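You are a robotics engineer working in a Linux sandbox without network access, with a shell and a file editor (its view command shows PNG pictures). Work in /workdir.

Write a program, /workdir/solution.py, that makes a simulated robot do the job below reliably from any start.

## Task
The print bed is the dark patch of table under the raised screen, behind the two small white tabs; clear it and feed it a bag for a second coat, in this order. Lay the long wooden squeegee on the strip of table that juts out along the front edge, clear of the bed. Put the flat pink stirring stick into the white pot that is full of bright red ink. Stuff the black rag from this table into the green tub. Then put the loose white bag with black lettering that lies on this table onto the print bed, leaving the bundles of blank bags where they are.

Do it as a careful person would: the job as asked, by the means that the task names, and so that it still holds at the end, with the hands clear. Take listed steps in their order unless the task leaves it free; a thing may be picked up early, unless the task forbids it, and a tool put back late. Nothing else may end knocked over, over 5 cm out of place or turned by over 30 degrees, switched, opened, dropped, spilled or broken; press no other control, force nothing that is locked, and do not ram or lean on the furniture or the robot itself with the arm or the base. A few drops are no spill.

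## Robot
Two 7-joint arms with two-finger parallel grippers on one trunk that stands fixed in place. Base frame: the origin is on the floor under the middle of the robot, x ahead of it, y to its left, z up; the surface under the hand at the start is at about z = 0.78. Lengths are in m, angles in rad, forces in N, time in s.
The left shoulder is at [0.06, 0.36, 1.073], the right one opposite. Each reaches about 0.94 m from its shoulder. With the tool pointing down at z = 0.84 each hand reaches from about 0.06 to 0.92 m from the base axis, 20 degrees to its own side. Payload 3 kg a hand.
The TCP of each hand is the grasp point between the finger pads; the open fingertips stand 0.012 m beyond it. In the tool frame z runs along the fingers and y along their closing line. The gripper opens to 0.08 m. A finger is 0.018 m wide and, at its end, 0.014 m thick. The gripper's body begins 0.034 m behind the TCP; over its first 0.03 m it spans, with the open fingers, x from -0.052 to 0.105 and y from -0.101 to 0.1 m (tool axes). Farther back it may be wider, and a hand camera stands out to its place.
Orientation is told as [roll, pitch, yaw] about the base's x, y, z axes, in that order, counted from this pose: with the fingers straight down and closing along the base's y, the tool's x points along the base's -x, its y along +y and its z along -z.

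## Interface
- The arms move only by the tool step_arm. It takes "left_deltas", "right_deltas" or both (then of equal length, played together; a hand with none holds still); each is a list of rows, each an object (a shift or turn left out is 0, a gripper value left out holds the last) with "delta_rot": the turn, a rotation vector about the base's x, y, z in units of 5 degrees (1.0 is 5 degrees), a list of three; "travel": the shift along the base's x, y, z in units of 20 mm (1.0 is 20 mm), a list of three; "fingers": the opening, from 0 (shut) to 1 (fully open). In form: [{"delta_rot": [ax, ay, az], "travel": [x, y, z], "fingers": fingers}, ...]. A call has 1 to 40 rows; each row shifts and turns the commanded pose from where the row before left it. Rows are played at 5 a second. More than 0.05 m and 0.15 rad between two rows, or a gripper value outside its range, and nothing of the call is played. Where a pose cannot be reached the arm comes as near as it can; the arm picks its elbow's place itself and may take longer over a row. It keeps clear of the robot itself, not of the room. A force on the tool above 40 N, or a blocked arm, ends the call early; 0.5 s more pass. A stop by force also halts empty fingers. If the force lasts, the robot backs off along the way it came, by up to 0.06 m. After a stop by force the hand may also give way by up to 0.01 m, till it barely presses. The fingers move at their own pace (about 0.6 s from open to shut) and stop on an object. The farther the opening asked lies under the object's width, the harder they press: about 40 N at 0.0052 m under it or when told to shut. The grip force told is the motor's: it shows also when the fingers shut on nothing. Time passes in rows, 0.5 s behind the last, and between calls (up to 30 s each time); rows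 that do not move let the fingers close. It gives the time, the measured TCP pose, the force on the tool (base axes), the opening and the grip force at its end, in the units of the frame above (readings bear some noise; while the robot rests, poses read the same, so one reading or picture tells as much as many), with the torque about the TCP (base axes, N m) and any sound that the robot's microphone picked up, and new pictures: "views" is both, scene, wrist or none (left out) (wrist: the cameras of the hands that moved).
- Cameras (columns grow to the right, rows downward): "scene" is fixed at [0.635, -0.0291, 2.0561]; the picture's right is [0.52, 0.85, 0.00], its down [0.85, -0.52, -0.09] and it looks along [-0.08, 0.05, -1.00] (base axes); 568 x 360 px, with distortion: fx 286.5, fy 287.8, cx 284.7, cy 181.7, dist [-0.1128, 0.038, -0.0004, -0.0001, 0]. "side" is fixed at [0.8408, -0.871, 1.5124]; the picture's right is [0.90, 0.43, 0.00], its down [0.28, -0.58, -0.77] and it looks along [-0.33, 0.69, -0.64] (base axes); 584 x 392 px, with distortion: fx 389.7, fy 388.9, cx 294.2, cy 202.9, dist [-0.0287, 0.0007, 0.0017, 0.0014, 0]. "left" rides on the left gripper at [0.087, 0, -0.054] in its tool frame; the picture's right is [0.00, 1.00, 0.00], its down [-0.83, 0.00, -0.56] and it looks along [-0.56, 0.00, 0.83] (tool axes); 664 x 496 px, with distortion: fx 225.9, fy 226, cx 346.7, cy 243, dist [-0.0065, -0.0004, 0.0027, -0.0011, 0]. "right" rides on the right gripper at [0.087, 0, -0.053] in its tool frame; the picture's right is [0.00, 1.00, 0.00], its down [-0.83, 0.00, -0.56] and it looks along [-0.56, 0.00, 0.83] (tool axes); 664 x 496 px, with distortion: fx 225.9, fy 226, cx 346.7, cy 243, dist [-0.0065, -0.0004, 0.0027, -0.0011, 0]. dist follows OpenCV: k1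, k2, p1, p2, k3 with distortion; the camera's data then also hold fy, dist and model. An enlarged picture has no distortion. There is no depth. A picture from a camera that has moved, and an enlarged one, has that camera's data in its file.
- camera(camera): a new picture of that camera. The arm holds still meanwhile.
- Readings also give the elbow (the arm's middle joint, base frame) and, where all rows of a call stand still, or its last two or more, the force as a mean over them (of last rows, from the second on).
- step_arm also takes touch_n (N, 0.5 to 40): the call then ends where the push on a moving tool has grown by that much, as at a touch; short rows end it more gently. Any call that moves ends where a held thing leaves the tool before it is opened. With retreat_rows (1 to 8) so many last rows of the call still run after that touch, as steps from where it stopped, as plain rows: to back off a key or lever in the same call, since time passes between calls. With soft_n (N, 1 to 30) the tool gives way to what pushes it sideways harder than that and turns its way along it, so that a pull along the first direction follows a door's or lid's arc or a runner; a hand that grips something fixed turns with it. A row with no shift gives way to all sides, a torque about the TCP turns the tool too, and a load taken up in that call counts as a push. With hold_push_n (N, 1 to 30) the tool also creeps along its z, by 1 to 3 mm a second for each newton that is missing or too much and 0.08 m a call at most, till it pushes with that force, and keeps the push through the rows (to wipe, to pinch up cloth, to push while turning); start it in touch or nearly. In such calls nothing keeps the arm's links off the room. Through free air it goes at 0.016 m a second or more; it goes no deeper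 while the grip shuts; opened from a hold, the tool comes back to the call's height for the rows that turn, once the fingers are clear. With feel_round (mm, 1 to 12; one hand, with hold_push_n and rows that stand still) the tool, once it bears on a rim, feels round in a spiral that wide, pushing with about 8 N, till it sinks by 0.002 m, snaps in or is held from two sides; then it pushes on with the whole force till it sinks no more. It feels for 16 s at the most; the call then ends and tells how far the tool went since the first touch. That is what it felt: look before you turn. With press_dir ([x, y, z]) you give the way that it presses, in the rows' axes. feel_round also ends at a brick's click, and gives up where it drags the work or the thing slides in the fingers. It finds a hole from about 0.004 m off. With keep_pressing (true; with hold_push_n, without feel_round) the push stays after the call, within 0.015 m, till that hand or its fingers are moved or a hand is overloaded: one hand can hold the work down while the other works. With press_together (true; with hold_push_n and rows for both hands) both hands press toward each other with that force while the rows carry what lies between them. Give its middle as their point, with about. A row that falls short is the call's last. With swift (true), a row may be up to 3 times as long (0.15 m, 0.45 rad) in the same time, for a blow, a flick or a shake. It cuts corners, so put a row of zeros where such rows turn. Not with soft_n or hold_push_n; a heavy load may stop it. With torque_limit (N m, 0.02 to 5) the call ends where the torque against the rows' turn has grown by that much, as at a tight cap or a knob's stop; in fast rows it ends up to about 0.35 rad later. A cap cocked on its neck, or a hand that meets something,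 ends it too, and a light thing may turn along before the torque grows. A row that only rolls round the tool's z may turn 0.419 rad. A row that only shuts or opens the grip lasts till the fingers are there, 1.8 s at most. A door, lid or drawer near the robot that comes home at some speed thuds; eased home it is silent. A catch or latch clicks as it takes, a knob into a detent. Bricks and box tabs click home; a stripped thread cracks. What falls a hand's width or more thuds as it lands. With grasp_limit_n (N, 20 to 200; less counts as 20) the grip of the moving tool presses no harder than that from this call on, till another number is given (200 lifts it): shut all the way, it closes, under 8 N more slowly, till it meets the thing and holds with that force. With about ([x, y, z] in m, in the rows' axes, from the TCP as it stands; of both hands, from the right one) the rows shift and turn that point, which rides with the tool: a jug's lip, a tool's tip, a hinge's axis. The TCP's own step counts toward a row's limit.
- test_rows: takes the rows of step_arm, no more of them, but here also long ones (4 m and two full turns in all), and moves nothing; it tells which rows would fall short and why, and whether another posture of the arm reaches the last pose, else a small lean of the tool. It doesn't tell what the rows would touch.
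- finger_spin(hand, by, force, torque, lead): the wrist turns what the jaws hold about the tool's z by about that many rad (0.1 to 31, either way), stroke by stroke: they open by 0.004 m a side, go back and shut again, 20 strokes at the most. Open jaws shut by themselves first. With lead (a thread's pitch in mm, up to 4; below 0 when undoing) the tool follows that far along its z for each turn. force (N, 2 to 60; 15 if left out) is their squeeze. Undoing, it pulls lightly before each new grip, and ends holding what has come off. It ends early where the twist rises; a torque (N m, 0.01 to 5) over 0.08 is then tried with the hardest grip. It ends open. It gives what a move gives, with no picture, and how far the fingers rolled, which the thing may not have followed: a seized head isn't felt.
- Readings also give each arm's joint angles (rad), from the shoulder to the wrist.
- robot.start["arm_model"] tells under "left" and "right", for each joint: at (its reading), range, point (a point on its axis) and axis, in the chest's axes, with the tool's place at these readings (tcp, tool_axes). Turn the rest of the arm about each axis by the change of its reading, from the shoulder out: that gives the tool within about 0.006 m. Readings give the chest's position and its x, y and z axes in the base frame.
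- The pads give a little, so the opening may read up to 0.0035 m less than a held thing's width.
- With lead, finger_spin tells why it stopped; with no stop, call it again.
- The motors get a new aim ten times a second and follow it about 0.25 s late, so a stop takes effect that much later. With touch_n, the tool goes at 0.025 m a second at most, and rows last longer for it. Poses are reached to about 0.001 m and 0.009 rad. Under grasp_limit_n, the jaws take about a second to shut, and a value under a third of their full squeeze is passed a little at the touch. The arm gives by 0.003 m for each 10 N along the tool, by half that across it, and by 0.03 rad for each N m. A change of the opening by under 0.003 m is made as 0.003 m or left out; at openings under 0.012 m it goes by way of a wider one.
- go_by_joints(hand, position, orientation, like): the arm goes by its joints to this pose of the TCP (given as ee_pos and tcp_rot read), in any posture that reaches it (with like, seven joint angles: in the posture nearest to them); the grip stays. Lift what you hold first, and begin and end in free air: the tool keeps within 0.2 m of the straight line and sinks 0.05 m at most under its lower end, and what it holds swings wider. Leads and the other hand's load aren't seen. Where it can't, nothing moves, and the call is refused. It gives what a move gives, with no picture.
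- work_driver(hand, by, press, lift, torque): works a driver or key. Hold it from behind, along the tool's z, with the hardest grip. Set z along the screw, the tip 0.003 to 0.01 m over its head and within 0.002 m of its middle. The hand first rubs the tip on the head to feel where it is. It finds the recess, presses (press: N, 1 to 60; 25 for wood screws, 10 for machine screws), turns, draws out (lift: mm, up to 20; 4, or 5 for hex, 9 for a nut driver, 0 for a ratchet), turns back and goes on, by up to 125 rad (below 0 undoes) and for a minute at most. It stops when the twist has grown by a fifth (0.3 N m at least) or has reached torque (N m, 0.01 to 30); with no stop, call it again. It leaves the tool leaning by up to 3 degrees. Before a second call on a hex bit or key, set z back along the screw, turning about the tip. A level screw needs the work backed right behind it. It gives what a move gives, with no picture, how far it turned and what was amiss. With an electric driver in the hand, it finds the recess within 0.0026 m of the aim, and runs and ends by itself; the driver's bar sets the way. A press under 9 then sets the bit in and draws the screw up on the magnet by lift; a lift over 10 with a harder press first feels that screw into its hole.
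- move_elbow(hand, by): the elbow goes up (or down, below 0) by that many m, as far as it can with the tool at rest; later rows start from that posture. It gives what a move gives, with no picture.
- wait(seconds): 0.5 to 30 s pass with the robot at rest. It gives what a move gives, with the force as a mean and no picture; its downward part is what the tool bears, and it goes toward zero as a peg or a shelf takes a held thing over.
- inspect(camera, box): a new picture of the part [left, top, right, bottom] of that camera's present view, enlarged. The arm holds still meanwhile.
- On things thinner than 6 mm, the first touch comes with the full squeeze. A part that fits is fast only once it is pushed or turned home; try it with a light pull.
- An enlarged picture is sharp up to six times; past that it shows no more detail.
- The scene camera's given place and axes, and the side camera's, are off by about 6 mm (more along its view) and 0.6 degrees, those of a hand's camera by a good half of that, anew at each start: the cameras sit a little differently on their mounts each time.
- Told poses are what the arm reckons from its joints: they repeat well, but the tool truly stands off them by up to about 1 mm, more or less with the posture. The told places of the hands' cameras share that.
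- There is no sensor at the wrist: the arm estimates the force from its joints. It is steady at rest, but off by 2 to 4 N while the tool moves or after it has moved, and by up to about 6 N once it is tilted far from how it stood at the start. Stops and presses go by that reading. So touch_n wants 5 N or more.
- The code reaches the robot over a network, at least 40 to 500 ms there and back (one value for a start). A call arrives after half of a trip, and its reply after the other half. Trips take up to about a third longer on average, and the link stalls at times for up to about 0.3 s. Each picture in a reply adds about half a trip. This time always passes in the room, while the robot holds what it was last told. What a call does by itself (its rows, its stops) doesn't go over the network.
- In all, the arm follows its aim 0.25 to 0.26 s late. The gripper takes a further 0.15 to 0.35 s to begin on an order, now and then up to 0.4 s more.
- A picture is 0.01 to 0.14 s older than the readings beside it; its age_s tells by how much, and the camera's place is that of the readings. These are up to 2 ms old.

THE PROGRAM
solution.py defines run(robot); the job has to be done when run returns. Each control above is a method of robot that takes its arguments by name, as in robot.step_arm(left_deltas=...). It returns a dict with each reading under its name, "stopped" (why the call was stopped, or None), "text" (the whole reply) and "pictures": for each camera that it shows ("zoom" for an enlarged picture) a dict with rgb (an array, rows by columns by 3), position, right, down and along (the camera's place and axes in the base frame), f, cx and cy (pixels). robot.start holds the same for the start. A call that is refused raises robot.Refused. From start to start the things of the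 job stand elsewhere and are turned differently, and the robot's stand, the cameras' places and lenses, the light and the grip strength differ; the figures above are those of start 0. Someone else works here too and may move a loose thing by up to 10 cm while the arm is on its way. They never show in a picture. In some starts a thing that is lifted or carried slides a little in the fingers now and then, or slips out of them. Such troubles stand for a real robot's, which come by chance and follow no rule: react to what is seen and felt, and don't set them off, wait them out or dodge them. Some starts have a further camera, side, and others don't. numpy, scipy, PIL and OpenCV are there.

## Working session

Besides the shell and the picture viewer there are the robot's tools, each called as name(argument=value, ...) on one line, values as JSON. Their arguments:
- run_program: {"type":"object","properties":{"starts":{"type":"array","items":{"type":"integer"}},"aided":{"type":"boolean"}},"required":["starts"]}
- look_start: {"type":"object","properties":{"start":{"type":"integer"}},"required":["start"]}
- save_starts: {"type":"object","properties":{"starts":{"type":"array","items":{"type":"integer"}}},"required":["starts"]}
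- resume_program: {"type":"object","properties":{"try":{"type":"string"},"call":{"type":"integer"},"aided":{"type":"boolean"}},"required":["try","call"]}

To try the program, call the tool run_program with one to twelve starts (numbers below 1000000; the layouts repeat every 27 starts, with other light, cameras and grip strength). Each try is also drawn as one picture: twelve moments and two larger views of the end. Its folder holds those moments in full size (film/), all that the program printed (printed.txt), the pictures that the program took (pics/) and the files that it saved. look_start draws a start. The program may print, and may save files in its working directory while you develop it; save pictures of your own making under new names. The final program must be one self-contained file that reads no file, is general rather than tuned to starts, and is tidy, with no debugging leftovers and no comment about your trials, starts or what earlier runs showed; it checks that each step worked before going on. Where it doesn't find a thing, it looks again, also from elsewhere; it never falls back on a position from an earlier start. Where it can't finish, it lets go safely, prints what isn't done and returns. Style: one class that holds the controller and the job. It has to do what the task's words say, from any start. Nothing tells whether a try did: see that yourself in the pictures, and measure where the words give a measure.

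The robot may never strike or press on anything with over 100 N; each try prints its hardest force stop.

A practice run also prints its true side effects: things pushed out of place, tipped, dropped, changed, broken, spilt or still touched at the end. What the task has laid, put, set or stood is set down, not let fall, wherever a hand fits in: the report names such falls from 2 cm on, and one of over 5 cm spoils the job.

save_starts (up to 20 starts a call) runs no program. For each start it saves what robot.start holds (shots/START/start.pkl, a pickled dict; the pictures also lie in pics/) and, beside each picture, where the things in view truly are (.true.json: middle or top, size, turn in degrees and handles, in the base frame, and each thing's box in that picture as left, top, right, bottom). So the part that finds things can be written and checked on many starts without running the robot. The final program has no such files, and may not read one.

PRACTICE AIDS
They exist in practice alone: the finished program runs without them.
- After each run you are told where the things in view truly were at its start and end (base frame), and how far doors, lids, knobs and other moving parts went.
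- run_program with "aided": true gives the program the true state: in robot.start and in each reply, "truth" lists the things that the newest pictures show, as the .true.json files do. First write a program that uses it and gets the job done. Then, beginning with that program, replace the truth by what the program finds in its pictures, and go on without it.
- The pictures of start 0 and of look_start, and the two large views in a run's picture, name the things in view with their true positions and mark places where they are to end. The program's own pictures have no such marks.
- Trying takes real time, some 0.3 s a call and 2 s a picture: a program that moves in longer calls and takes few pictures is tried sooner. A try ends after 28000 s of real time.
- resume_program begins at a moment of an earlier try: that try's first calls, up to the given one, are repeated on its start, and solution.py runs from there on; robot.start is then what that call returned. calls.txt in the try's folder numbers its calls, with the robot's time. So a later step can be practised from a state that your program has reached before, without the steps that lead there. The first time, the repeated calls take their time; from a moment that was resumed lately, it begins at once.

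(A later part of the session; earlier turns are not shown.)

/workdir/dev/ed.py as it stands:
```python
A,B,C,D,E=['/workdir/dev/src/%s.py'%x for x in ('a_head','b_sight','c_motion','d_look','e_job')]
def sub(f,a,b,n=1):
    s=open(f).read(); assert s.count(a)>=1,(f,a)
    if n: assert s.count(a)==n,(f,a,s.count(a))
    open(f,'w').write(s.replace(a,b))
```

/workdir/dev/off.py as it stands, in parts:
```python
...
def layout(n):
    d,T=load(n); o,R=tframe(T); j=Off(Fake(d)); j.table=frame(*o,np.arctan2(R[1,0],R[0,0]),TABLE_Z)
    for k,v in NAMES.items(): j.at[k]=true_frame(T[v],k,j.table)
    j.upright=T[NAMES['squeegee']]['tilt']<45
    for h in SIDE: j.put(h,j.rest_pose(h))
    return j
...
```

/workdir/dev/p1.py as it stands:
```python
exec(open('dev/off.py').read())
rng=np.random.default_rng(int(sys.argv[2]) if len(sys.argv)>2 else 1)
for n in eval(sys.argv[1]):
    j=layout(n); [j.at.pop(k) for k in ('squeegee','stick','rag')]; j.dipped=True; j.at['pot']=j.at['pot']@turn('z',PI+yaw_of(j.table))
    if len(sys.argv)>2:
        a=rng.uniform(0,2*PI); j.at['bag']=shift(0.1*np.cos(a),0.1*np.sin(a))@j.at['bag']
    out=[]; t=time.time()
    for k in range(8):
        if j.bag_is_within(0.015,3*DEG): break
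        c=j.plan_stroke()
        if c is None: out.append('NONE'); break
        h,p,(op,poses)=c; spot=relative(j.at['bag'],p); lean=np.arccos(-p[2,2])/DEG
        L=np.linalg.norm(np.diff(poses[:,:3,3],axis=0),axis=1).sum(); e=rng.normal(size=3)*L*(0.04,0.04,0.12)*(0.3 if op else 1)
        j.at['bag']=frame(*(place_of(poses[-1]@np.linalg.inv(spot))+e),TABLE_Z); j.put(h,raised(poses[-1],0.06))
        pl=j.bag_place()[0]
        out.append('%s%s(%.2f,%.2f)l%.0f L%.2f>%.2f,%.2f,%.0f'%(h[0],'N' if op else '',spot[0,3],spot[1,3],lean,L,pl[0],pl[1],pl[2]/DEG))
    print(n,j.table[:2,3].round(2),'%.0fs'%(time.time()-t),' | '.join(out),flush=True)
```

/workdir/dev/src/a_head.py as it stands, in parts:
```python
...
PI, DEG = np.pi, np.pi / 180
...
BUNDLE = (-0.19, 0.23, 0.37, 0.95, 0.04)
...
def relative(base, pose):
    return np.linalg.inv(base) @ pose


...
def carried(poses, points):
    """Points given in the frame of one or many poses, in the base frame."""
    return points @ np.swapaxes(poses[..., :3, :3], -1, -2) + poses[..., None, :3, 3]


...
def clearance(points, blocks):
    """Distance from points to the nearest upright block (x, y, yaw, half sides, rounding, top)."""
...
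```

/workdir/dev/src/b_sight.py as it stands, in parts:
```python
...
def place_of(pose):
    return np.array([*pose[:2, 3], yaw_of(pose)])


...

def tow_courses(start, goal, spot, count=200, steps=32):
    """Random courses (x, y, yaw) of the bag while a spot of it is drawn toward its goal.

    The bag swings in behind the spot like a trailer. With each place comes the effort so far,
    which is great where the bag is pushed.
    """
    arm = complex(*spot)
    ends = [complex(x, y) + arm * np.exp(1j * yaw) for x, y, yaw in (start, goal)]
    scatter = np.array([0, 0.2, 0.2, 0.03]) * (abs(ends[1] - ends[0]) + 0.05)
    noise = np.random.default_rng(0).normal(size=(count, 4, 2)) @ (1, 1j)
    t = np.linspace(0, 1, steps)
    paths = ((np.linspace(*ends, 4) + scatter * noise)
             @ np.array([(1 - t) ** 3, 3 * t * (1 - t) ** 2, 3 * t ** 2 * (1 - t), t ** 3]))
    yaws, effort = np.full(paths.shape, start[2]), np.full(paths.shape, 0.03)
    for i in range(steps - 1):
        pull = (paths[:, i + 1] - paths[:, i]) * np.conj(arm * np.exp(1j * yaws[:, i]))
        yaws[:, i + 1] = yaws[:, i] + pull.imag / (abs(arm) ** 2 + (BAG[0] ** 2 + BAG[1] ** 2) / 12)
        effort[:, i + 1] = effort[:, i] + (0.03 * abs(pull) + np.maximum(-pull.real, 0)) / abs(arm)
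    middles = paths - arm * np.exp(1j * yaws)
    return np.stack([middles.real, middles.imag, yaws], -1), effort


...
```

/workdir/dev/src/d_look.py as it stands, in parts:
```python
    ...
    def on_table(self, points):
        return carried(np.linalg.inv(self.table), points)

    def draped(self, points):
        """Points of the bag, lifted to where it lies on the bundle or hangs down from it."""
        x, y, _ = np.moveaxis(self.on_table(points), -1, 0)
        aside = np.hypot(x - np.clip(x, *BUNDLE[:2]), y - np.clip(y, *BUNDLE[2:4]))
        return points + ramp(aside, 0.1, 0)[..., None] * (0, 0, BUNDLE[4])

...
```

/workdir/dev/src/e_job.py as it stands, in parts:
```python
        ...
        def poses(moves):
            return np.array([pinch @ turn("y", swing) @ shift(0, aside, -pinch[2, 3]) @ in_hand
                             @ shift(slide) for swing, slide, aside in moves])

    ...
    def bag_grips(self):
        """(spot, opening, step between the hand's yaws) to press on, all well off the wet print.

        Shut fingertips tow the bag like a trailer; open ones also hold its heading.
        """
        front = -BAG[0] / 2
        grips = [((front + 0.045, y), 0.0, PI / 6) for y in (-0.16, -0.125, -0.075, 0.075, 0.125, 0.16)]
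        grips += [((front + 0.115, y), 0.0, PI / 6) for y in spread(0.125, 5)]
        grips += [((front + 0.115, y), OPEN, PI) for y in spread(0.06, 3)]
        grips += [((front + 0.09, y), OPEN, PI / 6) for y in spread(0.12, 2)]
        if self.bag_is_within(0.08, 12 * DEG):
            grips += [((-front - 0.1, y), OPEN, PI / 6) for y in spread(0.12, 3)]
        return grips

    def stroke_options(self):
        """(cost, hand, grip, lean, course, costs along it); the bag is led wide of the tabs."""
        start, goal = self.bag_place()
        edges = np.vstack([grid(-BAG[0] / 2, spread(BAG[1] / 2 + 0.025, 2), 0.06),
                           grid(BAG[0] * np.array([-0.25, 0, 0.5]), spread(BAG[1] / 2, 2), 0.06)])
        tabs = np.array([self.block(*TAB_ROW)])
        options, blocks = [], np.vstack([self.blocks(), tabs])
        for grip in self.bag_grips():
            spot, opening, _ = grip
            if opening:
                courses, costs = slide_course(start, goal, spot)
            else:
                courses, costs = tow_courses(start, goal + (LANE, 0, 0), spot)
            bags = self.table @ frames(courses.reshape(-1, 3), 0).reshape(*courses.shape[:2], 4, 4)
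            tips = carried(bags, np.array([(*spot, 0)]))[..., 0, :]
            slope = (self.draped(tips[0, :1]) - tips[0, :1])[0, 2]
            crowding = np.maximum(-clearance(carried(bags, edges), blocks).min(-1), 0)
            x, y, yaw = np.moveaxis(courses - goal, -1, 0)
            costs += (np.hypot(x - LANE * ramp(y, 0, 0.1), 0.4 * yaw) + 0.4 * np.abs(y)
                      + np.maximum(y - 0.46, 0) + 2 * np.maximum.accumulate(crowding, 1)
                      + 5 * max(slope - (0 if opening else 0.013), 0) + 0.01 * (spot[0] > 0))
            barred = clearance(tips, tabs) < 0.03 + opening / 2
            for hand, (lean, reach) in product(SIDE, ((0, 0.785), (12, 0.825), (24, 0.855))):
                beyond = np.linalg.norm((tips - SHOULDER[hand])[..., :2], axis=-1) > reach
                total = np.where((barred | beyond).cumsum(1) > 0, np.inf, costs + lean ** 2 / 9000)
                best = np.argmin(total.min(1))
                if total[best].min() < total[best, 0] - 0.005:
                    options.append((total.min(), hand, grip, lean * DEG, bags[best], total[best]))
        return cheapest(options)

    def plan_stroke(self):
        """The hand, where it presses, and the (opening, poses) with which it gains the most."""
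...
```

run_program(starts=[26,21,10,11], aided=true)

```text
start 26: the program ran to its end; ended at 233 s after 113 calls; force stops 0; side effects: none; picture: runs/021_start26/film.png
truly, at the start (base frame, m): long squeegee middle [0.637, -0.094, 0.822], turned -88.0 degrees; table front strip top [0.425, -0.595, 0.78], turned -90.0 degrees; pink ink stirrer middle [0.887, -0.157, 0.783], turned -36.0 degrees; red ink pot middle [0.518, -0.069, 0.828], turned 32.0 degrees; black rag middle [0.809, -0.332, 0.789], its own corners [[0.741, -0.384, 0.78], [0.873, -0.389, 0.78], [0.88, -0.267, 0.78], [0.728, -0.268, 0.784]], 72% lying open; green tub middle [0.479, -0.533, 0.835], turned -45.0 degrees; freshly printed carrier bag middle [0.813, 0.413, 0.812], its own corners [[0.842, 0.755, 0.819], [0.491, 0.33, 0.78], [0.781, 0.08, 0.78], [1.133, 0.495, 0.782]], 100% lying open; print bed top [0.842, -0.143, 0.78], turned -90.0 degrees
truly, at the end (base frame, m): long squeegee middle [0.383, -0.266, 0.79], turned -92.0 degrees; table front strip top [0.425, -0.595, 0.78], turned -90.0 degrees; pink ink stirrer middle [0.5, -0.074, 0.854], turned 16.0 degrees; red ink pot middle [0.518, -0.069, 0.828], turned 32.0 degrees; black rag middle [0.484, -0.542, 0.804], its own corners [[0.481, -0.582, 0.793], [0.499, -0.498, 0.791], [0.422, -0.536, 0.79], [0.452, -0.545, 0.787]], 30% lying open; green tub middle [0.479, -0.533, 0.835], turned -45.0 degrees; freshly printed carrier bag middle [0.842, -0.145, 0.782], its own corners [[0.653, 0.143, 0.78], [0.642, -0.412, 0.811], [1.027, -0.434, 0.78], [1.053, 0.126, 0.78]], 100% lying open; print bed top [0.842, -0.143, 0.78], turned -90.0 degrees
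truly, parts that move: printing screen turns from 0 (shut) to 100 (open) degrees: 100 at the start, 100 to 100 on the way, 100 at the end
moved 0.003 1 err [-0.0, -0.007] 178.6 up
  [17 40s] feel short 0.0011 z 0.8470 F [-0.5, -0.2, 2.4]
  [18 42s] take squeegee 0.024 0.8468
  [23 53s] feel short 0.0186 z 0.8376 F [-1.1, 1.2, -2.2]
  [29 62s] note#8 right squeegee   moved 0.008 1 err [-0.002, -0.003] 0.5 lying
Done: laying the squeegee on the front strip
  [30 62s] plan stick right [0.81, 1.43] -> [0.5, 2.02]  0.3s
  [33 68s] note#9 right stick   moved 0.004 0 err [0.001, -0.002] 0.0
  [35 70s] note#10 right stick   moved 0.003 0 err [-0.0, -0.001] 0.1
  [38 76s] feel short 0.0075 z 0.7954 F [-2.3, 0.6, 1.9]
  [40 78s] take stick 0.0179 0.7965
  [45 84s] note#11 right pot   moved 0.009 0 err [0.004, 0.004]
  [45 84s] stick in hand changed 0.001 0.01 err [0.0, -0.001, 0.004] (was [-0.001, -0.001, 0.003]) tilt 69 vs 67
  [50 98s] feel short 0.0080 z 0.9319 F [-1.0, -0.5, 1.0]
  [51 98s] note#12 right pot   moved 0.005 0 err [0.004, -0.001]
  [56 105s] note#13 right pot   moved 0.003 0 err [0.001, 0.0]
  [56 105s] stick in pot? True
Done: putting the stick into the red ink
  [58 107s] plan rag right [0.74, -2.44] -> [0.45, -0.12]  0.4s
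  [61 116s] note#14 right rag   moved 0.004 0 err [-0.007, 0.001]
  [64 121s] note#15 right rag   moved 0.002 0 err [-0.005, 0.001]
  [67 128s] feel short 0.0081 z 0.7941 F [-1.1, -0.6, 2.3]
  [69 135s] take rag 0.0026 0.7942
  [74 142s] note#16 right tub   moved 0.003 0 err [-0.002, 0.0]
  [76 151s] feel short 0.0012 z 0.8623 F [-2.0, 0.4, 1.7]
  [82 158s] note#17 right tub   moved 0.001 0 err [-0.002, -0.001]
  [82 158s] rag in tub? True ([0.484, -0.542, 0.804], 0.842)
Done: stuffing the rag into the green tub
  [85 163s] plan bag left [0.5, -1.93] -> [0.74, -0.88] spot [-0.233, 0.125] open 0.00 len 0.31 lean 0 0.7s
  [88 168s] note#18 left bag   moved 0.013 0 err [0.008, 0.004] -0.8 at [-0.029, 0.568, 49.853]
  [93 181s] feel short 0.0083 z 0.7933 F [0.3, -0.5, 1.1]
  [96 187s] plan bag left [0.73, -2.51] -> [0.82, -2.33] spot [-0.188, 0.12] open 0.08 len 0.19 lean 12 0.4s
  [99 190s] note#20 left bag   moved 0.070 13 err [0.011, -0.005] -0.4 at [-0.06, 0.444, 104.438]
  [101 198s] plan bag right [0.79, 2.0] -> [0.66, 2.31] spot [-0.188, 0.12] open 0.08 len 0.42 lean 12 0.5s
  [106 215s] feel short 0.0086 z 0.7952 F [-1.8, 0.5, 0.9]
  [111 226s] note#22 right bag   moved 0.005 2 err [0.005, -0.0] -0.6 at [0.005, 0.004, 88.109]
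Done: putting the bag onto the print bed
Done: checking that all has stayed in place
real 598s, cpu 20s, calls 113, pictures 23, t 233

start 21: the program ran to its end; ended at 277 s after 127 calls; force stops 0; side effects: none; picture: runs/021_start21/film.png
truly, at the start (base frame, m): long squeegee middle [0.551, 0.032, 0.822], turned -29.0 degrees; table front strip top [0.325, -0.545, 0.78], turned -90.0 degrees; pink ink stirrer middle [0.844, -0.008, 0.783], turned 15.0 degrees; red ink pot middle [0.316, -0.081, 0.828], turned -96.0 degrees; black rag middle [0.709, -0.282, 0.789], its own corners [[0.641, -0.334, 0.78], [0.773, -0.339, 0.78], [0.78, -0.217, 0.78], [0.628, -0.218, 0.784]], 72% lying open; green tub middle [0.276, -0.449, 0.835], turned -86.0 degrees; freshly printed carrier bag middle [0.713, 0.463, 0.812], its own corners [[0.742, 0.805, 0.819], [0.391, 0.38, 0.78], [0.681, 0.13, 0.78], [1.033, 0.545, 0.782]], 100% lying open; print bed top [0.742, -0.093, 0.78], turned -90.0 degrees; lid middle [0.727, -0.516, 1.008], turned 4.0 degrees; large thinner bottle middle [0.727, -0.516, 0.896], turned 4.0 degrees; green ink pot middle [0.625, -0.55, 0.828], turned -50.0 degrees
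truly, at the end (base frame, m): long squeegee middle [0.333, -0.753, 0.79], turned 91.0 degrees; table front strip top [0.325, -0.545, 0.78], turned -90.0 degrees; pink ink stirrer middle [0.301, -0.09, 0.854], turned 31.0 degrees; red ink pot middle [0.316, -0.081, 0.828], turned -96.0 degrees; black rag middle [0.27, -0.443, 0.819], its own corners [[0.292, -0.493, 0.786], [0.248, -0.424, 0.784], [0.213, -0.449, 0.866], [0.22, -0.444, 0.784]], 29% lying open; green tub middle [0.276, -0.449, 0.835], turned -86.0 degrees; freshly printed carrier bag middle [0.75, -0.101, 0.782], its own corners [[0.546, 0.174, 0.78], [0.554, -0.358, 0.784], [0.951, -0.38, 0.789], [0.946, 0.179, 0.78]], 100% lying open; print bed top [0.742, -0.093, 0.78], turned -90.0 degrees
truly, parts that move: printing screen turns from 0 (shut) to 100 (open) degrees: 100 at the start, 100 to 100 on the way, 100 at the end
 plan stick right [0.78, 2.18] -> [0.34, 1.73]  0.4s
  [36 78s] note#9 right stick   moved 0.006 0 err [-0.002, -0.0] -0.5
  [38 80s] note#10 right stick   moved 0.002 0 err [-0.005, -0.0] -0.9
  [41 86s] feel short 0.0071 z 0.7950 F [1.2, -2.1, -0.7]
  [43 89s] take stick 0.0177 0.7954
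  [48 95s] note#11 right pot   moved 0.008 0 err [-0.004, -0.005]
  [48 95s] stick in hand changed 0.002 0.02 err [-0.003, -0.001, 0.005] (was [-0.001, -0.001, 0.004]) tilt 68 vs 69
  [52 108s] feel short 0.0121 z 0.9337 F [0.4, -1.0, 0.0]
  [53 108s] note#12 right pot   moved 0.002 0 err [-0.006, -0.003]
  [58 116s] note#13 right pot   moved 0.002 0 err [-0.007, -0.002]
  [58 116s] stick in pot? True
Done: putting the stick into the red ink
  [60 119s] plan rag right [0.64, -2.54] -> [0.24, -0.93]  0.4s
  [64 130s] note#14 right rag   moved 0.004 0 err [-0.006, -0.002]
  [66 132s] note#15 right rag   moved 0.005 0 err [-0.002, 0.001]
  [69 139s] feel short 0.0076 z 0.7935 F [0.5, -1.8, 1.6]
  [71 143s] take rag 0.0024 0.7939
  [76 150s] note#16 right tub   moved 0.005 0 err [-0.001, -0.0]
  [78 159s] feel short 0.0015 z 0.8907 F [0.5, -1.0, 2.4]
  [84 167s] note#17 right tub   moved 0.002 0 err [-0.0, -0.002]
  [84 167s] rag in tub? True ([0.27, -0.443, 0.819], 0.866)
Done: stuffing the rag into the green tub
  [86 170s] plan bag left [0.4, -2.03] -> [0.63, -0.9] spot [-0.233, 0.125] open 0.00 len 0.30 lean 0 0.7s
  [89 176s] note#18 left bag   moved 0.020 1 err [0.005, 0.005] -0.8 at [-0.028, 0.57, 49.413]
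  [94 195s] feel short 0.0081 z 0.7931 F [-0.2, -0.7, 0.4]
  [99 208s] plan bag right [0.78, 0.06] -> [0.57, 0.66] spot [-0.188, 0.12] open 0.08 len 0.44 lean 0 0.6s
  [102 216s] note#20 right bag   moved 0.122 22 err [0.001, -0.009] 0.3 at [-0.099, 0.411, 111.963]
  [103 216s] plan bag right [0.83, 2.06] -> [0.71, 2.39] spot [-0.163, 0.0] open 0.00 len 0.42 lean 24 0.6s
  [108 230s] feel short 0.0079 z 0.7955 F [-0.7, -2.0, 0.6]
  [111 238s] plan bag right [0.71, 0.81] -> [0.69, 0.64] spot [-0.163, -0.0] open 0.08 len 0.02 lean 0 0.5s
  [115 243s] note#22 right bag   moved 0.007 1 err [-0.001, -0.003] -0.3 at [-0.006, 0.009, 98.709]
  [120 258s] feel short 0.0081 z 0.7931 F [0.1, -2.0, 0.3]
  [122 266s] move off right 0.006 0.005 span 0.608
  [125 270s] note#24 right bag   moved 0.001 1 err [-0.001, -0.003] -0.2 at [0.005, 0.0, 90.621]
Done: putting the bag onto the print bed
Done: checking that all has stayed in place
real 725s, cpu 25s, calls 127, pictures 25, t 277

start 10: the program ran to its end; ended at 238 s after 110 calls; force stops 0; side effects: none; picture: runs/021_start10/film.png
truly, at the start (base frame, m): long squeegee middle [0.681, 0.305, 0.821], turned 54.0 degrees; table front strip top [0.757, -0.156, 0.78], turned -45.0 degrees; pink ink stirrer middle [0.829, 0.626, 0.783], turned -155.0 degrees; red ink pot middle [0.322, 0.343, 0.828], turned -158.0 degrees; black rag middle [0.843, 0.302, 0.789], its own corners [[0.83, 0.217, 0.78], [0.928, 0.307, 0.78], [0.847, 0.398, 0.78], [0.74, 0.29, 0.784]], 72% lying open; green tub middle [0.463, 0.117, 0.835], turned 81.0 degrees; freshly printed carrier bag middle [0.318, 0.832, 0.812], its own corners [[0.096, 1.094, 0.819], [0.15, 0.545, 0.78], [0.531, 0.574, 0.78], [0.486, 1.116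, 0.782]], 100% lying open; print bed top [0.732, 0.459, 0.78], turned -45.0 degrees
truly, at the end (base frame, m): long squeegee middle [0.677, -0.066, 0.79], turned 136.0 degrees; table front strip top [0.757, -0.156, 0.78], turned -45.0 degrees; pink ink stirrer middle [0.304, 0.342, 0.854], turned -179.0 degrees; red ink pot middle [0.322, 0.343, 0.828], turned -158.0 degrees; black rag middle [0.471, 0.123, 0.82], its own corners [[0.443, 0.064, 0.79], [0.52, 0.119, 0.784], [0.451, 0.168, 0.784], [0.422, 0.16, 0.813]], 24% lying open; green tub middle [0.463, 0.117, 0.835], turned 81.0 degrees; freshly printed carrier bag middle [0.739, 0.466, 0.782], its own corners [[0.401, 0.53, 0.78], [0.79, 0.127, 0.78], [1.073, 0.402, 0.8], [0.69, 0.806, 0.78]], 100% lying open; print bed top [0.732, 0.459, 0.78], turned -45.0 degrees
truly, parts that move: printing screen turns from 0 (shut) to 100 (open) degrees: 100 at the start, 100 to 100 on the way, 100 at the end
> [0.75, 0.63]  1.6s
  [13 31s] note#5 left squeegee   moved 0.005 0 err [0.003, 0.005] -0.4 up
  [16 37s] note#6 left squeegee   moved 0.004 0 err [0.003, 0.002] -0.0 up
  [18 44s] feel short 0.0014 z 0.8449 F [-0.6, -0.5, 1.0]
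  [19 45s] take squeegee 0.024 0.8453
  [25 58s] feel short 0.0167 z 0.8357 F [-2.2, 1.6, 1.4]
  [32 71s] note#8 left squeegee   moved 0.007 1 err [0.003, 0.001] -0.4 lying
Done: laying the squeegee on the front strip
  [33 71s] plan stick left [0.75, -2.23] -> [0.21, -2.27]  0.3s
  [36 77s] note#9 left stick   moved 0.004 1 err [0.003, 0.0] -0.1
  [38 80s] note#10 left stick   moved 0.000 0 err [0.003, 0.0] -0.3
  [41 86s] feel short 0.0069 z 0.7948 F [-0.5, 2.4, 0.6]
  [43 88s] take stick 0.027 0.7955
  [48 95s] note#11 left pot   moved 0.008 0 err [0.005, -0.002]
  [48 95s] stick in hand changed 0.005 0.01 err [0.002, -0.001, 0.001] (was [0.003, -0.001, -0.003]) tilt 69 vs 67
  [52 108s] feel short 0.0091 z 0.9275 F [-0.4, 0.8, 1.5]
  [53 108s] note#12 left pot   moved 0.003 0 err [0.008, -0.001]
  [58 115s] note#13 left pot   moved 0.004 0 err [0.004, -0.003]
  [58 115s] stick in pot? True
Done: putting the stick into the red ink
  [59 115s] plan rag left [0.78, 0.01] -> [0.47, 0.02]  0.3s
  [62 121s] note#14 left rag   moved 0.008 0 err [-0.005, 0.002]
  [64 123s] note#15 left rag   moved 0.003 0 err [-0.008, 0.004]
  [67 131s] feel short 0.0074 z 0.7934 F [-1.3, 0.9, 2.7]
  [69 137s] take rag 0.0024 0.7937
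  [74 144s] note#16 left tub   moved 0.005 0 err [0.002, 0.005]
  [76 153s] feel short 0.0009 z 0.8626 F [-1.2, 1.1, 1.4]
  [82 160s] note#17 left tub   moved 0.002 0 err [0.001, 0.003]
  [82 160s] rag in tub? True ([0.471, 0.123, 0.82], 0.87)
Done: stuffing the rag into the green tub
  [83 160s] plan bag left [0.47, -1.79] -> [0.78, -1.02] spot [-0.233, -0.125] open 0.00 len 0.33 lean 0 0.6s
  [87 172s] note#18 left bag   moved 0.003 0 err [0.002, -0.001] -1.2 at [-0.03, 0.557, 48.954]
  [92 192s] feel short 0.0084 z 0.7934 F [-1.6, 0.6, 1.6]
  [95 199s] plan bag left [0.59, -0.52] -> [0.75, 0.08] spot [-0.163, 0.06] open 0.08 len 0.35 lean 0 0.6s
  [98 204s] note#20 left bag   moved 0.008 1 err [-0.001, -0.0] 0.3 at [0.08, 0.34, 81.091]
  [103 218s] feel short 0.0079 z 0.7928 F [0.1, 0.3, 0.6]
  [108 232s] note#22 left bag   moved 0.008 1 err [0.001, 0.002] -0.3 at [0.011, 0.002, 88.411]
Done: putting the bag onto the print bed
Done: checking that all has stayed in place
real 2735s, cpu 20s, calls 110, pictures 23, t 238

start 11: the program ran to its end; ended at 278 s after 122 calls; force stops 0; side effects: none; picture: runs/021_start11/film.png
truly, at the start (base frame, m): long squeegee middle [0.614, -0.038, 0.79], turned -59.0 degrees; table front strip top [0.325, -0.545, 0.78], turned -90.0 degrees; pink ink stirrer middle [0.886, 0.039, 0.783], turned 138.0 degrees; red ink pot middle [0.432, -0.029, 0.828], turned 90.0 degrees; black rag middle [0.709, -0.282, 0.789], its own corners [[0.64, -0.334, 0.78], [0.773, -0.339, 0.78], [0.78, -0.218, 0.78], [0.628, -0.218, 0.784]], 72% lying open; green tub middle [0.423, -0.492, 0.835], turned 15.0 degrees; freshly printed carrier bag middle [0.713, 0.463, 0.812], its own corners [[0.742, 0.805,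 0.819], [0.391, 0.38, 0.78], [0.681, 0.13, 0.78], [1.033, 0.545, 0.782]], 100% lying open; print bed top [0.742, -0.093, 0.78], turned -90.0 degrees; lid middle [0.727, -0.516, 1.008], turned 4.0 degrees; large thinner bottle middle [0.727, -0.516, 0.896], turned 4.0 degrees; green ink pot middle [0.625, -0.55, 0.828], turned -50.0 degrees; red tool tin middle [0.85, -0.503, 0.865], turned -85.0 degrees
truly, at the end (base frame, m): long squeegee middle [0.292, -0.222, 0.79], turned -89.0 degrees; table front strip top [0.325, -0.545, 0.78], turned -90.0 degrees; pink ink stirrer middle [0.417, -0.021, 0.854], turned 149.0 degrees; red ink pot middle [0.432, -0.029, 0.828], turned 90.0 degrees; black rag middle [0.419, -0.487, 0.821], its own corners [[0.443, -0.469, 0.788], [0.423, -0.443, 0.785], [0.381, -0.532, 0.794], [0.404, -0.544, 0.786]], 22% lying open; green tub middle [0.423, -0.492, 0.835], turned 15.0 degrees; freshly printed carrier bag middle [0.747, -0.089, 0.781], its own corners [[0.54, 0.186, 0.78], [0.559, -0.371, 0.792], [0.953, -0.364, 0.78], [0.94, 0.196, 0.78]], 100% lying open; print bed top [0.742, -0.093, 0.78], turned -90.0 degrees
truly, parts that move: printing screen turns from 0 (shut) to 100 (open) degrees: 100 at the start, 100 to 100 on the way, 100 at the end
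 F [-2.7, -1.6, 0.0]
  [18 48s] take squeegee 0.0612 0.8026
  [23 62s] feel short 0.0167 z 0.8027 F [-0.7, 0.9, -1.9]
  [29 71s] note#8 left squeegee   moved 0.002 0 err [0.002, -0.003] -0.4 lying
Done: laying the squeegee on the front strip
  [30 71s] plan stick left [0.82, -2.74] -> [0.5, -2.05]  0.3s
  [34 81s] note#9 left stick   moved 0.004 1 err [-0.002, -0.001] -0.3
  [36 83s] note#10 left stick   moved 0.003 0 err [0.0, -0.001] 0.0
  [39 90s] feel short 0.0080 z 0.7959 F [-2.6, -0.3, 1.1]
  [41 93s] take stick 0.0275 0.7969
  [46 100s] note#11 left pot   moved 0.008 0 err [-0.007, 0.002]
  [46 100s] stick in hand changed 0.002 0.02 err [-0.002, 0.001, -0.001] (was [-0.001, 0.001, 0.001]) tilt 68 vs 69
  [50 113s] feel short 0.0004 z 0.9252 F [-1.4, -2.8, -1.1]
  [51 113s] note#12 left pot   moved 0.002 0 err [-0.006, 0.003]
  [56 121s] note#13 left pot   moved 0.001 0 err [-0.006, 0.002]
  [56 121s] stick in pot? True
Done: putting the stick into the red ink
  [60 132s] plan rag right [0.65, -2.54] -> [0.39, -0.46]  0.4s
  [63 137s] note#14 right rag   moved 0.004 0 err [-0.006, 0.001]
  [65 140s] note#15 right rag   moved 0.002 0 err [-0.005, 0.002]
  [68 149s] feel short 0.0078 z 0.7938 F [0.6, 1.0, 1.2]
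  [70 156s] take rag 0.0027 0.7942
  [75 163s] note#16 right tub   moved 0.012 0 err [-0.002, -0.001]
  [79 166s] note#17 right tub   moved 0.001 0 err [-0.002, -0.001]
  [81 174s] feel short 0.0013 z 0.8619 F [2.6, -0.7, 2.2]
  [87 182s] note#18 right tub   moved 0.002 0 err [-0.0, -0.0]
  [87 182s] rag in tub? True ([0.419, -0.487, 0.821], 0.865)
Done: stuffing the rag into the green tub
  [90 188s] plan bag left [0.41, -2.04] -> [0.63, -0.91] spot [-0.233, 0.125] open 0.00 len 0.30 lean 0 0.6s
  [94 197s] note#19 left bag   moved 0.004 0 err [-0.002, 0.001] -0.9 at [-0.031, 0.557, 48.718]
  [101 220s] feel short 0.0087 z 0.7937 F [-0.2, -1.6, 1.1]
  [105 231s] plan bag right [0.79, 1.64] -> [0.58, 2.22] spot [-0.188, 0.12] open 0.08 len 0.45 lean 12 0.6s
  [109 241s] note#21 right bag   moved 0.039 6 err [-0.012, -0.001] 0.2 at [-0.017, 0.447, 96.502]
  [110 241s] plan bag right [0.77, 0.17] -> [0.58, 0.65] spot [-0.188, 0.12] open 0.08 len 0.43 lean 0 0.6s
  [115 258s] feel short 0.0084 z 0.7934 F [2.2, 1.1, 0.0]
  [120 270s] note#23 right bag   moved 0.003 1 err [-0.003, 0.001] 0.1 at [-0.001, 0.004, 91.325]
Done: putting the bag onto the print bed
Done: checking that all has stayed in place
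real 660s, cpu 22s, calls 122, pictures 24, t 277
```

```bash
cd /workdir && cd dev && python s1.py bag 4 400 021_start26:18,19,20,22 021_start21:18,19,20,24 021_start11:19,20,21,23 021_start10:18,19,20,22; cd ..; ls -l --time-style=full-iso runs/021_start10/pics | awk '{print $7,$9}' | grep png | tail -12; tail -30 runs/021_start10/calls.txt
```

```text
00:00:00.000000000 068_left.png
00:00:00.000000000 072_left.png
00:00:00.000000000 079_left.png
00:00:00.000000000 081_left.png
00:00:00.000000000 094_left.png
00:00:00.000000000 103_left.png
00:00:00.000000000 110_left.png
00:00:00.000000000 113_left.png
00:00:00.000000000 123_left.png
00:00:00.000000000 126_left.png
00:00:00.000000000 135_left.png
00:00:00.000000000 138_scene.png
81 160.2 s step_arm
82 160.4 s camera
83 161.4 s test_rows
84 161.7 s test_rows
85 169.9 s step_arm
86 171.8 s go_by_joints
87 171.9 s camera
88 183.0 s step_arm
89 183.2 s camera
90 186.0 s step_arm
91 191.1 s step_arm
92 192.5 s step_arm
93 197.8 s step_arm
94 199.3 s step_arm
95 200.1 s test_rows
96 200.4 s test_rows
97 203.7 s step_arm
98 203.9 s camera
99 209.1 s step_arm
100 209.2 s camera
101 211.5 s step_arm
102 216.7 s step_arm
103 218.2 s step_arm
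104 225.1 s step_arm
105 227.4 s step_arm
106 227.7 s test_rows
107 231.8 s step_arm
108 232.0 s camera
109 237.7 s step_arm
110 237.9 s camera
```

View /workdir/out/m.png

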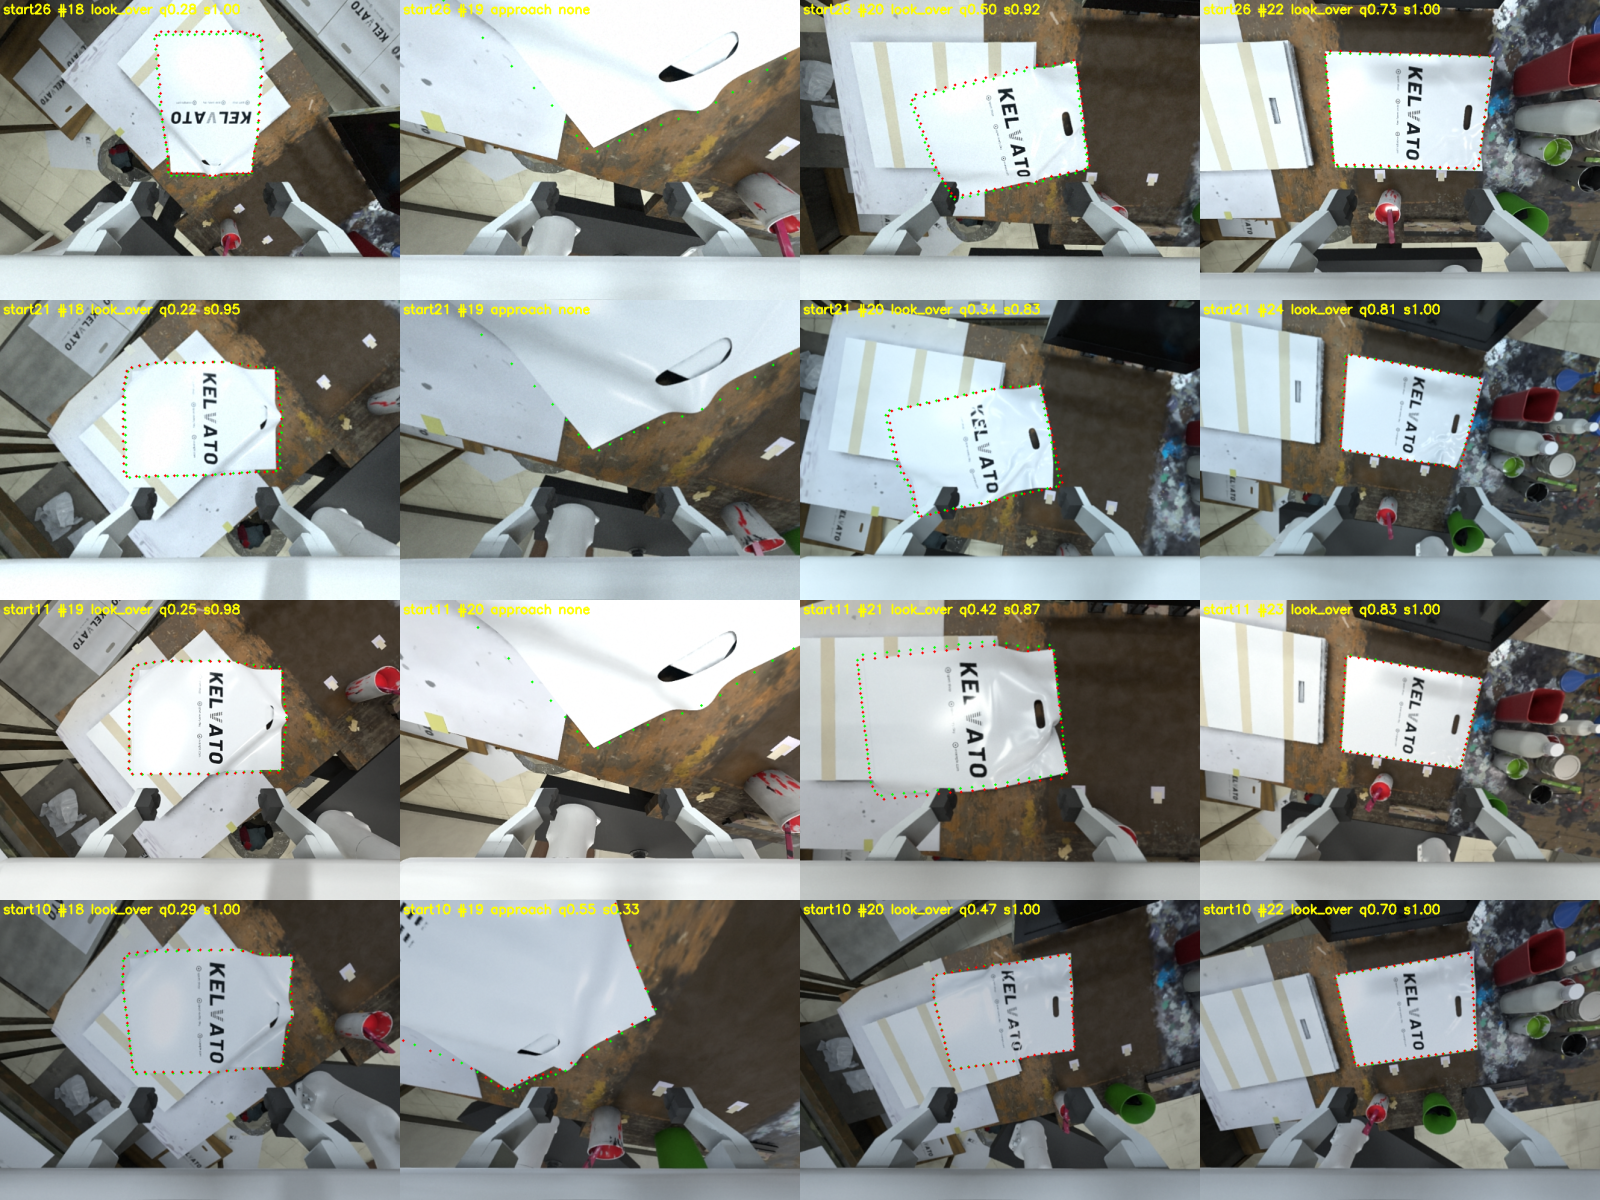

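```bash
cd /workdir && cat > dev/p5.py <<'EOF'
exec(open('dev/off.py').read())
for n in eval(sys.argv[1]):
    j=layout(n); [j.at.pop(k) for k in ('squeegee','stick','rag')]; j.dipped=True
    h,p,(op,poses)=j.plan_stroke(); T=j.on_table(poses[:,:3,3])
    d=np.hypot(T[:,0]-np.clip(T[:,0],*BUNDLE[:2]),T[:,1]-np.clip(T[:,1],*BUNDLE[2:4]))
    e=place_of(relative(j.table,poses[-1]@np.linalg.inv(relative(j.at['bag'],p))))
    print(n,h,'nearest to bundle %.3f'%d.min(),T[::3,:2].round(2).tolist(),'end',(e*(1,1,1/DEG)).round(2))
EOF
python dev/p5.py "(26,21,11,10)"
cd dev && cat > /tmp/e.py <<'EOF'
from ed import *
sub(E,'''            slope = (self.draped(tips[0, :1]) - tips[0, :1])[0, 2]
            crowding = np.maximum(-clearance(carried(bags, edges), blocks).min(-1), 0)
''','''            slope = (self.draped(tips) - tips)[..., 2]
            trouble = (2 * np.maximum(-clearance(carried(bags, edges), blocks).min(-1), 0)
                       + 5 * np.maximum(slope - (0 if opening else 0.008), 0))
''')
sub(E,'''                      + np.maximum(y - 0.46, 0) + 2 * np.maximum.accumulate(crowding, 1)
                      + 5 * max(slope - (0 if opening else 0.013), 0) + 0.01 * (spot[0] > 0))
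''','''                      + np.maximum(y - 0.46, 0) + np.maximum.accumulate(trouble, 1)
                      + 0.01 * (spot[0] > 0))
''')
sub(B,"def tow_courses(start, goal, spot, count=200, steps=32):","def tow_courses(start, goal, spot, count=400, steps=32):")
sub(B,'''    scatter = np.array([0, 0.2, 0.2, 0.03]) * (abs(ends[1] - ends[0]) + 0.05)
''','''    scatter = np.array([0, 0.2, 0.25, 0.03]) * (abs(ends[1] - ends[0]) + 0.05)
''')
EOF
PYTHONPATH=. python /tmp/e.py && cd .. && echo after && python dev/p5.py "(26,21,11,10)"
```

```text
26 left nearest to bundle 0.024 [[-0.28, 0.46], [-0.22, 0.38], [-0.17, 0.3], [-0.12, 0.23]] end [2.000e-02 4.500e-01 9.128e+01]
21 left nearest to bundle 0.024 [[-0.28, 0.46], [-0.22, 0.38], [-0.17, 0.3], [-0.12, 0.23]] end [2.000e-02 4.500e-01 9.128e+01]
11 left nearest to bundle 0.024 [[-0.28, 0.46], [-0.22, 0.38], [-0.17, 0.3], [-0.12, 0.23]] end [2.000e-02 4.500e-01 9.128e+01]
10 left nearest to bundle 0.071 [[-0.08, 0.3], [-0.02, 0.22], [0.05, 0.17], [0.1, 0.13], [0.14, 0.11]] end [7.000e-02 3.300e-01 8.323e+01]
after
26 left nearest to bundle 0.082 [[-0.3, 0.48], [-0.31, 0.44], [-0.3, 0.4], [-0.27, 0.35], [-0.24, 0.3], [-0.21, 0.24]] end [-3.000e-02  4.400e-01  9.177e+01]
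21 left nearest to bundle 0.082 [[-0.3, 0.48], [-0.31, 0.44], [-0.3, 0.4], [-0.27, 0.35], [-0.24, 0.3], [-0.21, 0.24]] end [-3.000e-02  4.400e-01  9.177e+01]
11 left nearest to bundle 0.082 [[-0.3, 0.48], [-0.31, 0.44], [-0.3, 0.4], [-0.27, 0.35], [-0.24, 0.3], [-0.21, 0.24]] end [-3.000e-02  4.400e-01  9.177e+01]
10 left nearest to bundle 0.028 [[-0.24, 0.43], [-0.22, 0.37], [-0.18, 0.31], [-0.14, 0.26], [-0.09, 0.2], [-0.05, 0.15], [-0.01, 0.1], [0.01, 0.04], [0.02, -0.02], [-0.0, -0.08], [-0.06, -0.16]] end [-3.000e-02  5.000e-02  9.482e+01]
```

```bash
cd /workdir/dev && cat > /tmp/e.py <<'EOF'
from ed import *
sub(E,"+ 5 * np.maximum(slope - (0 if opening else 0.008), 0))","+ 20 * np.maximum(slope - (0 if opening else 0.012), 0))")
sub(E,"for y in (-0.16, -0.125, -0.075, 0.075, 0.125, 0.16)]","for y in (-0.135, -0.075, 0.075, 0.135)]")
EOF
PYTHONPATH=. python /tmp/e.py && cd .. && python dev/p5.py "(26,21,11,10)" && python dev/p1.py "range(27)" | cut -c1-200; python dev/p1.py "range(27)" 3 | cut -c1-230
```

```text
26 left nearest to bundle 0.070 [[-0.28, 0.47], [-0.29, 0.43], [-0.28, 0.39], [-0.25, 0.34], [-0.22, 0.29], [-0.18, 0.23]] end [-3.000e-02  4.300e-01  9.114e+01]
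21 left nearest to bundle 0.070 [[-0.28, 0.47], [-0.29, 0.43], [-0.28, 0.39], [-0.25, 0.34], [-0.22, 0.29], [-0.18, 0.23]] end [-3.000e-02  4.300e-01  9.114e+01]
11 left nearest to bundle 0.070 [[-0.28, 0.47], [-0.29, 0.43], [-0.28, 0.39], [-0.25, 0.34], [-0.22, 0.29], [-0.18, 0.23]] end [-3.000e-02  4.300e-01  9.114e+01]
10 left nearest to bundle 0.077 [[-0.08, 0.29], [-0.01, 0.22], [0.06, 0.17], [0.12, 0.14], [0.17, 0.12]] end [7.000e-02 3.700e-01 8.231e+01]
0 [ 0.74 -0.09] 2s l(-0.23,0.13)l0 L0.31>-0.02,0.44,92 | rN(-0.19,0.12)l0 L0.44>-0.00,0.00,90
1 [ 0.74 -0.14] 2s l(-0.23,0.13)l0 L0.31>-0.04,0.43,92 | rN(-0.16,0.06)l0 L0.45>0.00,0.00,91
2 [ 0.74 -0.09] 2s l(-0.23,0.13)l0 L0.31>-0.04,0.42,90 | rN(-0.19,0.12)l0 L0.44>0.01,0.00,90
3 [ 0.74 -0.09] 2s l(-0.23,0.13)l0 L0.31>-0.04,0.42,91 | rN(-0.19,0.12)l0 L0.44>0.00,0.01,91
4 [ 0.79 -0.14] 2s l(-0.23,0.13)l0 L0.31>-0.06,0.40,91 | rN(-0.16,0.06)l0 L0.43>0.00,0.00,90
5 [ 0.79 -0.14] 2s l(-0.23,0.13)l0 L0.31>-0.00,0.41,90 | rN(-0.19,0.12)l0 L0.42>0.01,0.00,91
6 [ 0.74 -0.19] 2s l(-0.23,0.14)l0 L0.31>-0.04,0.41,92 | rN(-0.16,0.00)l0 L0.42>0.00,-0.01,89
7 [ 0.74 -0.09] 2s l(-0.23,0.13)l0 L0.31>-0.03,0.42,91 | rN(-0.19,0.12)l0 L0.43>0.00,0.00,90
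8 [ 0.79 -0.14] 2s l(-0.23,0.13)l0 L0.31>-0.02,0.44,92 | rN(-0.19,0.12)l0 L0.44>-0.00,0.00,90
9 [ 0.74 -0.09] 2s l(-0.23,0.13)l0 L0.31>-0.02,0.41,93 | rN(-0.19,0.12)l0 L0.42>0.00,-0.01,90
10 [0.73 0.46] 2s l(-0.23,-0.13)l0 L0.30>0.07,0.37,80 | lN(-0.16,0.06)l0 L0.38>0.00,0.00,90
11 [ 0.74 -0.09] 2s l(-0.23,0.13)l0 L0.31>-0.03,0.44,88 | rN(-0.19,0.12)l0 L0.46>0.00,0.01,90
12 [ 0.74 -0.19] 2s l(-0.23,0.14)l0 L0.31>-0.04,0.44,92 | rN(-0.16,0.06)l0 L0.45>0.01,-0.00,89
13 [ 0.79 -0.14] 2s l(-0.23,0.13)l0 L0.31>-0.03,0.42,93 | rN(-0.19,0.12)l0 L0.43>0.00,-0.01,89
14 [ 0.79 -0.09] 2s l(-0.23,0.14)l0 L0.31>-0.02,0.44,90 | rN(-0.19,0.12)l12 L0.45>0.00,0.00,90
15 [0.74 0.01] 2s l(-0.23,0.13)l0 L0.31>-0.02,0.43,91 | lN(-0.19,0.12)l0 L0.44>0.00,0.01,88
16 [ 0.79 -0.14] 2s l(-0.23,0.13)l0 L0.31>-0.03,0.43,88 | rN(-0.19,0.12)l0 L0.45>0.00,-0.00,91
17 [ 0.74 -0.19] 2s l(-0.23,0.14)l0 L0.31>-0.03,0.44,94 | rN(-0.16,0.06)l0 L0.44>0.01,-0.00,89
18 [ 0.74 -0.14] 2s l(-0.23,0.13)l0 L0.31>-0.01,0.43,90 | rN(-0.16,0.06)l0 L0.43>0.00,-0.00,91
19 [ 0.79 -0.14] 2s l(-0.23,0.13)l0 L0.31>-0.03,0.43,90 | rN(-0.19,0.12)l0 L0.44>0.01,-0.01,91
20 [ 0.74 -0.09] 2s l(-0.23,0.13)l0 L0.31>-0.01,0.41,86 | rN(-0.19,0.12)l0 L0.43>0.01,0.01,89
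21 [ 0.74 -0.09] 2s l(-0.23,0.13)l0 L0.31>-0.04,0.43,89 | rN(-0.19,0.12)l0 L0.46>0.00,-0.00,91
22 [0.74 0.01] 2s l(-0.23,0.13)l0 L0.31>-0.03,0.43,91 | lN(-0.19,0.12)l0 L0.45>-0.00,-0.00,89
23 [ 0.79 -0.19] 2s l(-0.23,0.14)l0 L0.31>-0.03,0.41,89 | rN(-0.16,0.06)l0 L0.43>0.01,-0.00,90
24 [ 0.74 -0.19] 2s l(-0.23,0.14)l0 L0.31>-0.02,0.42,91 | rN(-0.16,0.06)l0 L0.43>0.01,0.00,89
25 [0.74 0.11] 2s l(-0.23,0.13)l0 L0.31>-0.02,0.42,89 | lN(-0.16,0.06)l0 L0.43>-0.00,-0.00,91
26 [ 0.84 -0.14] 2s l(-0.23,0.13)l0 L0.31>-0.04,0.43,87 | rN(-0.19,0.12)l0 L0.46>0.00,0.00,90
0 [ 0.74 -0.09] 3s l(-0.23,-0.14)l0 L0.41>-0.06,0.29,55 | r(-0.16,0.06)l0 L0.51>0.00,-0.00,85 | rN(-0.16,0.00)l0 L0.01>0.00,-0.00,90
1 [ 0.74 -0.14] 1s l(-0.23,0.08)l0 L0.35>-0.10,0.44,93 | rN(-0.16,0.06)l0 L0.49>-0.00,-0.00,90
2 [ 0.74 -0.09] 2s r(-0.23,0.08)l0 L0.73>0.01,-0.01,99 | rN(-0.16,0.00)l0 L0.03>0.00,0.00,90
3 [ 0.74 -0.09] 3s l(-0.23,-0.07)l12 L0.22>0.07,0.35,70 | r(-0.23,0.07)l0 L0.42>0.00,0.02,89 | rN(-0.16,0.00)l0 L0.02>0.00,0.00,90
4 [ 0.79 -0.14] 3s r(-0.23,0.07)l0 L0.74>-0.00,-0.09,105 | rN(-0.16,0.00)l0 L0.07>0.00,-0.02,93 | rN(-0.16,0.00)l0 L0.02>0.00,-0.00,90
5 [ 0.79 -0.14] 2s r(-0.23,0.07)l12 L0.68>-0.01,0.03,98 | rN(-0.16,0.00)l0 L0.04>0.00,0.00,90
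6 [ 0.74 -0.19] 2s r(-0.23,0.08)l0 L0.70>0.00,0.01,96 | rN(-0.16,0.00)l0 L0.02>0.00,0.00,90
7 [ 0.74 -0.09] 2s l(-0.23,0.14)l0 L0.37>-0.06,0.44,95 | rN(-0.19,0.12)l0 L0.45>-0.00,0.00,88
8 [ 0.79 -0.14] 3s r(-0.23,-0.08)l24 L0.52>0.10,0.05,71 | rN(-0.16,0.06)l0 L0.06>0.04,0.02,83 | rN(-0.16,0.00)l0 L0.03>0.00,-0.00,90
9 [ 0.74 -0.09] 2s l(-0.23,0.13)l0 L0.37>-0.06,0.46,93 | rN(-0.19,0.12)l0 L0.48>-0.01,0.01,91
10 [0.73 0.46] 2s l(-0.23,-0.08)l0 L0.47>0.06,0.20,86 | lN(-0.16,0.06)l0 L0.21>0.00,0.00,91
11 [ 0.74 -0.09] 2s r(-0.23,0.07)l0 L0.76>-0.05,-0.01,102 | rN(-0.16,0.00)l0 L0.02>0.00,-0.00,90
12 [ 0.74 -0.19] 2s l(-0.23,0.14)l0 L0.35>-0.01,0.45,93 | rN(-0.19,0.12)l0 L0.45>0.00,0.00,90
13 [ 0.79 -0.14] 2s l(-0.23,0.13)l0 L0.37>-0.09,0.46,94 | rN(-0.19,0.12)l0 L0.50>0.01,0.00,93
14 [ 0.79 -0.09] 3s l(-0.23,0.08)l0 L0.34>-0.07,0.42,92 | lN(-0.16,0.06)l0 L0.18>0.03,0.27,89 | rN(-0.19,0.12)l0 L0.28>0.01,0.00,89
15 [0.74 0.01] 2s l(-0.23,0.13)l0 L0.66>-0.06,0.06,101 | rN(-0.16,0.00)l0 L0.07>0.00,-0.00,90
16 [ 0.79 -0.14] 2s l(-0.23,0.07)l0 L0.37>-0.07,0.45,97 | rN(-0.19,0.12)l0 L0.46>-0.00,-0.00,89
17 [ 0.74 -0.19] 2s l(-0.23,-0.14)l12 L0.31>0.03,0.38,57 | r(-0.16,0.06)l0 L0.47>0.01,0.01,88
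18 [ 0.74 -0.14] 3s l(-0.23,-0.08)l12 L0.24>0.07,0.31,65 | r(-0.23,0.07)l0 L0.40>-0.01,-0.02,91 | rN(-0.16,0.00)l0 L0.02>0.00,0.00,90
19 [ 0.79 -0.14] 2s r(-0.23,0.08)l0 L0.71>-0.01,-0.05,96 | rN(-0.16,0.00)l0 L0.05>0.00,-0.00,90
20 [ 0.74 -0.09] 2s l(-0.23,0.14)l0 L0.37>-0.07,0.45,93 | rN(-0.19,0.12)l0 L0.48>0.00,0.00,91
21 [ 0.74 -0.09] 3s r(-0.23,-0.08)l24 L0.51>0.06,0.07,76 | rN(-0.16,-0.00)l0 L0.06>0.01,0.01,87 | rN(-0.16,0.00)l0 L0.01>0.00,0.00,90
22 [0.74 0.01] 2s l(-0.23,0.13)l0 L0.30>0.03,0.37,89 | lN(-0.19,0.12)l0 L0.37>0.01,0.00,92
23 [ 0.79 -0.19] 3s l(-0.23,-0.14)l12 L0.32>-0.02,0.33,49 | r(-0.23,0.07)l0 L0.53>-0.00,0.03,91 | rN(-0.16,0.00)l0 L0.03>0.00,-0.00,90
24 [ 0.74 -0.19] 2s r(-0.23,-0.08)l12 L0.53>0.05,0.09,79 | rN(-0.16,-0.00)l0 L0.09>0.00,0.00,90
25 [0.74 0.11] 2s l(-0.23,0.07)l12 L0.80>0.02,0.01,102 | rN(-0.16,0.06)l0 L0.05>0.00,-0.00,90
26 [ 0.84 -0.14] 2s l(-0.23,-0.13)l12 L0.37>-0.05,0.28,49 | r(-0.16,0.06)l0 L0.42>0.00,-0.00,90
```

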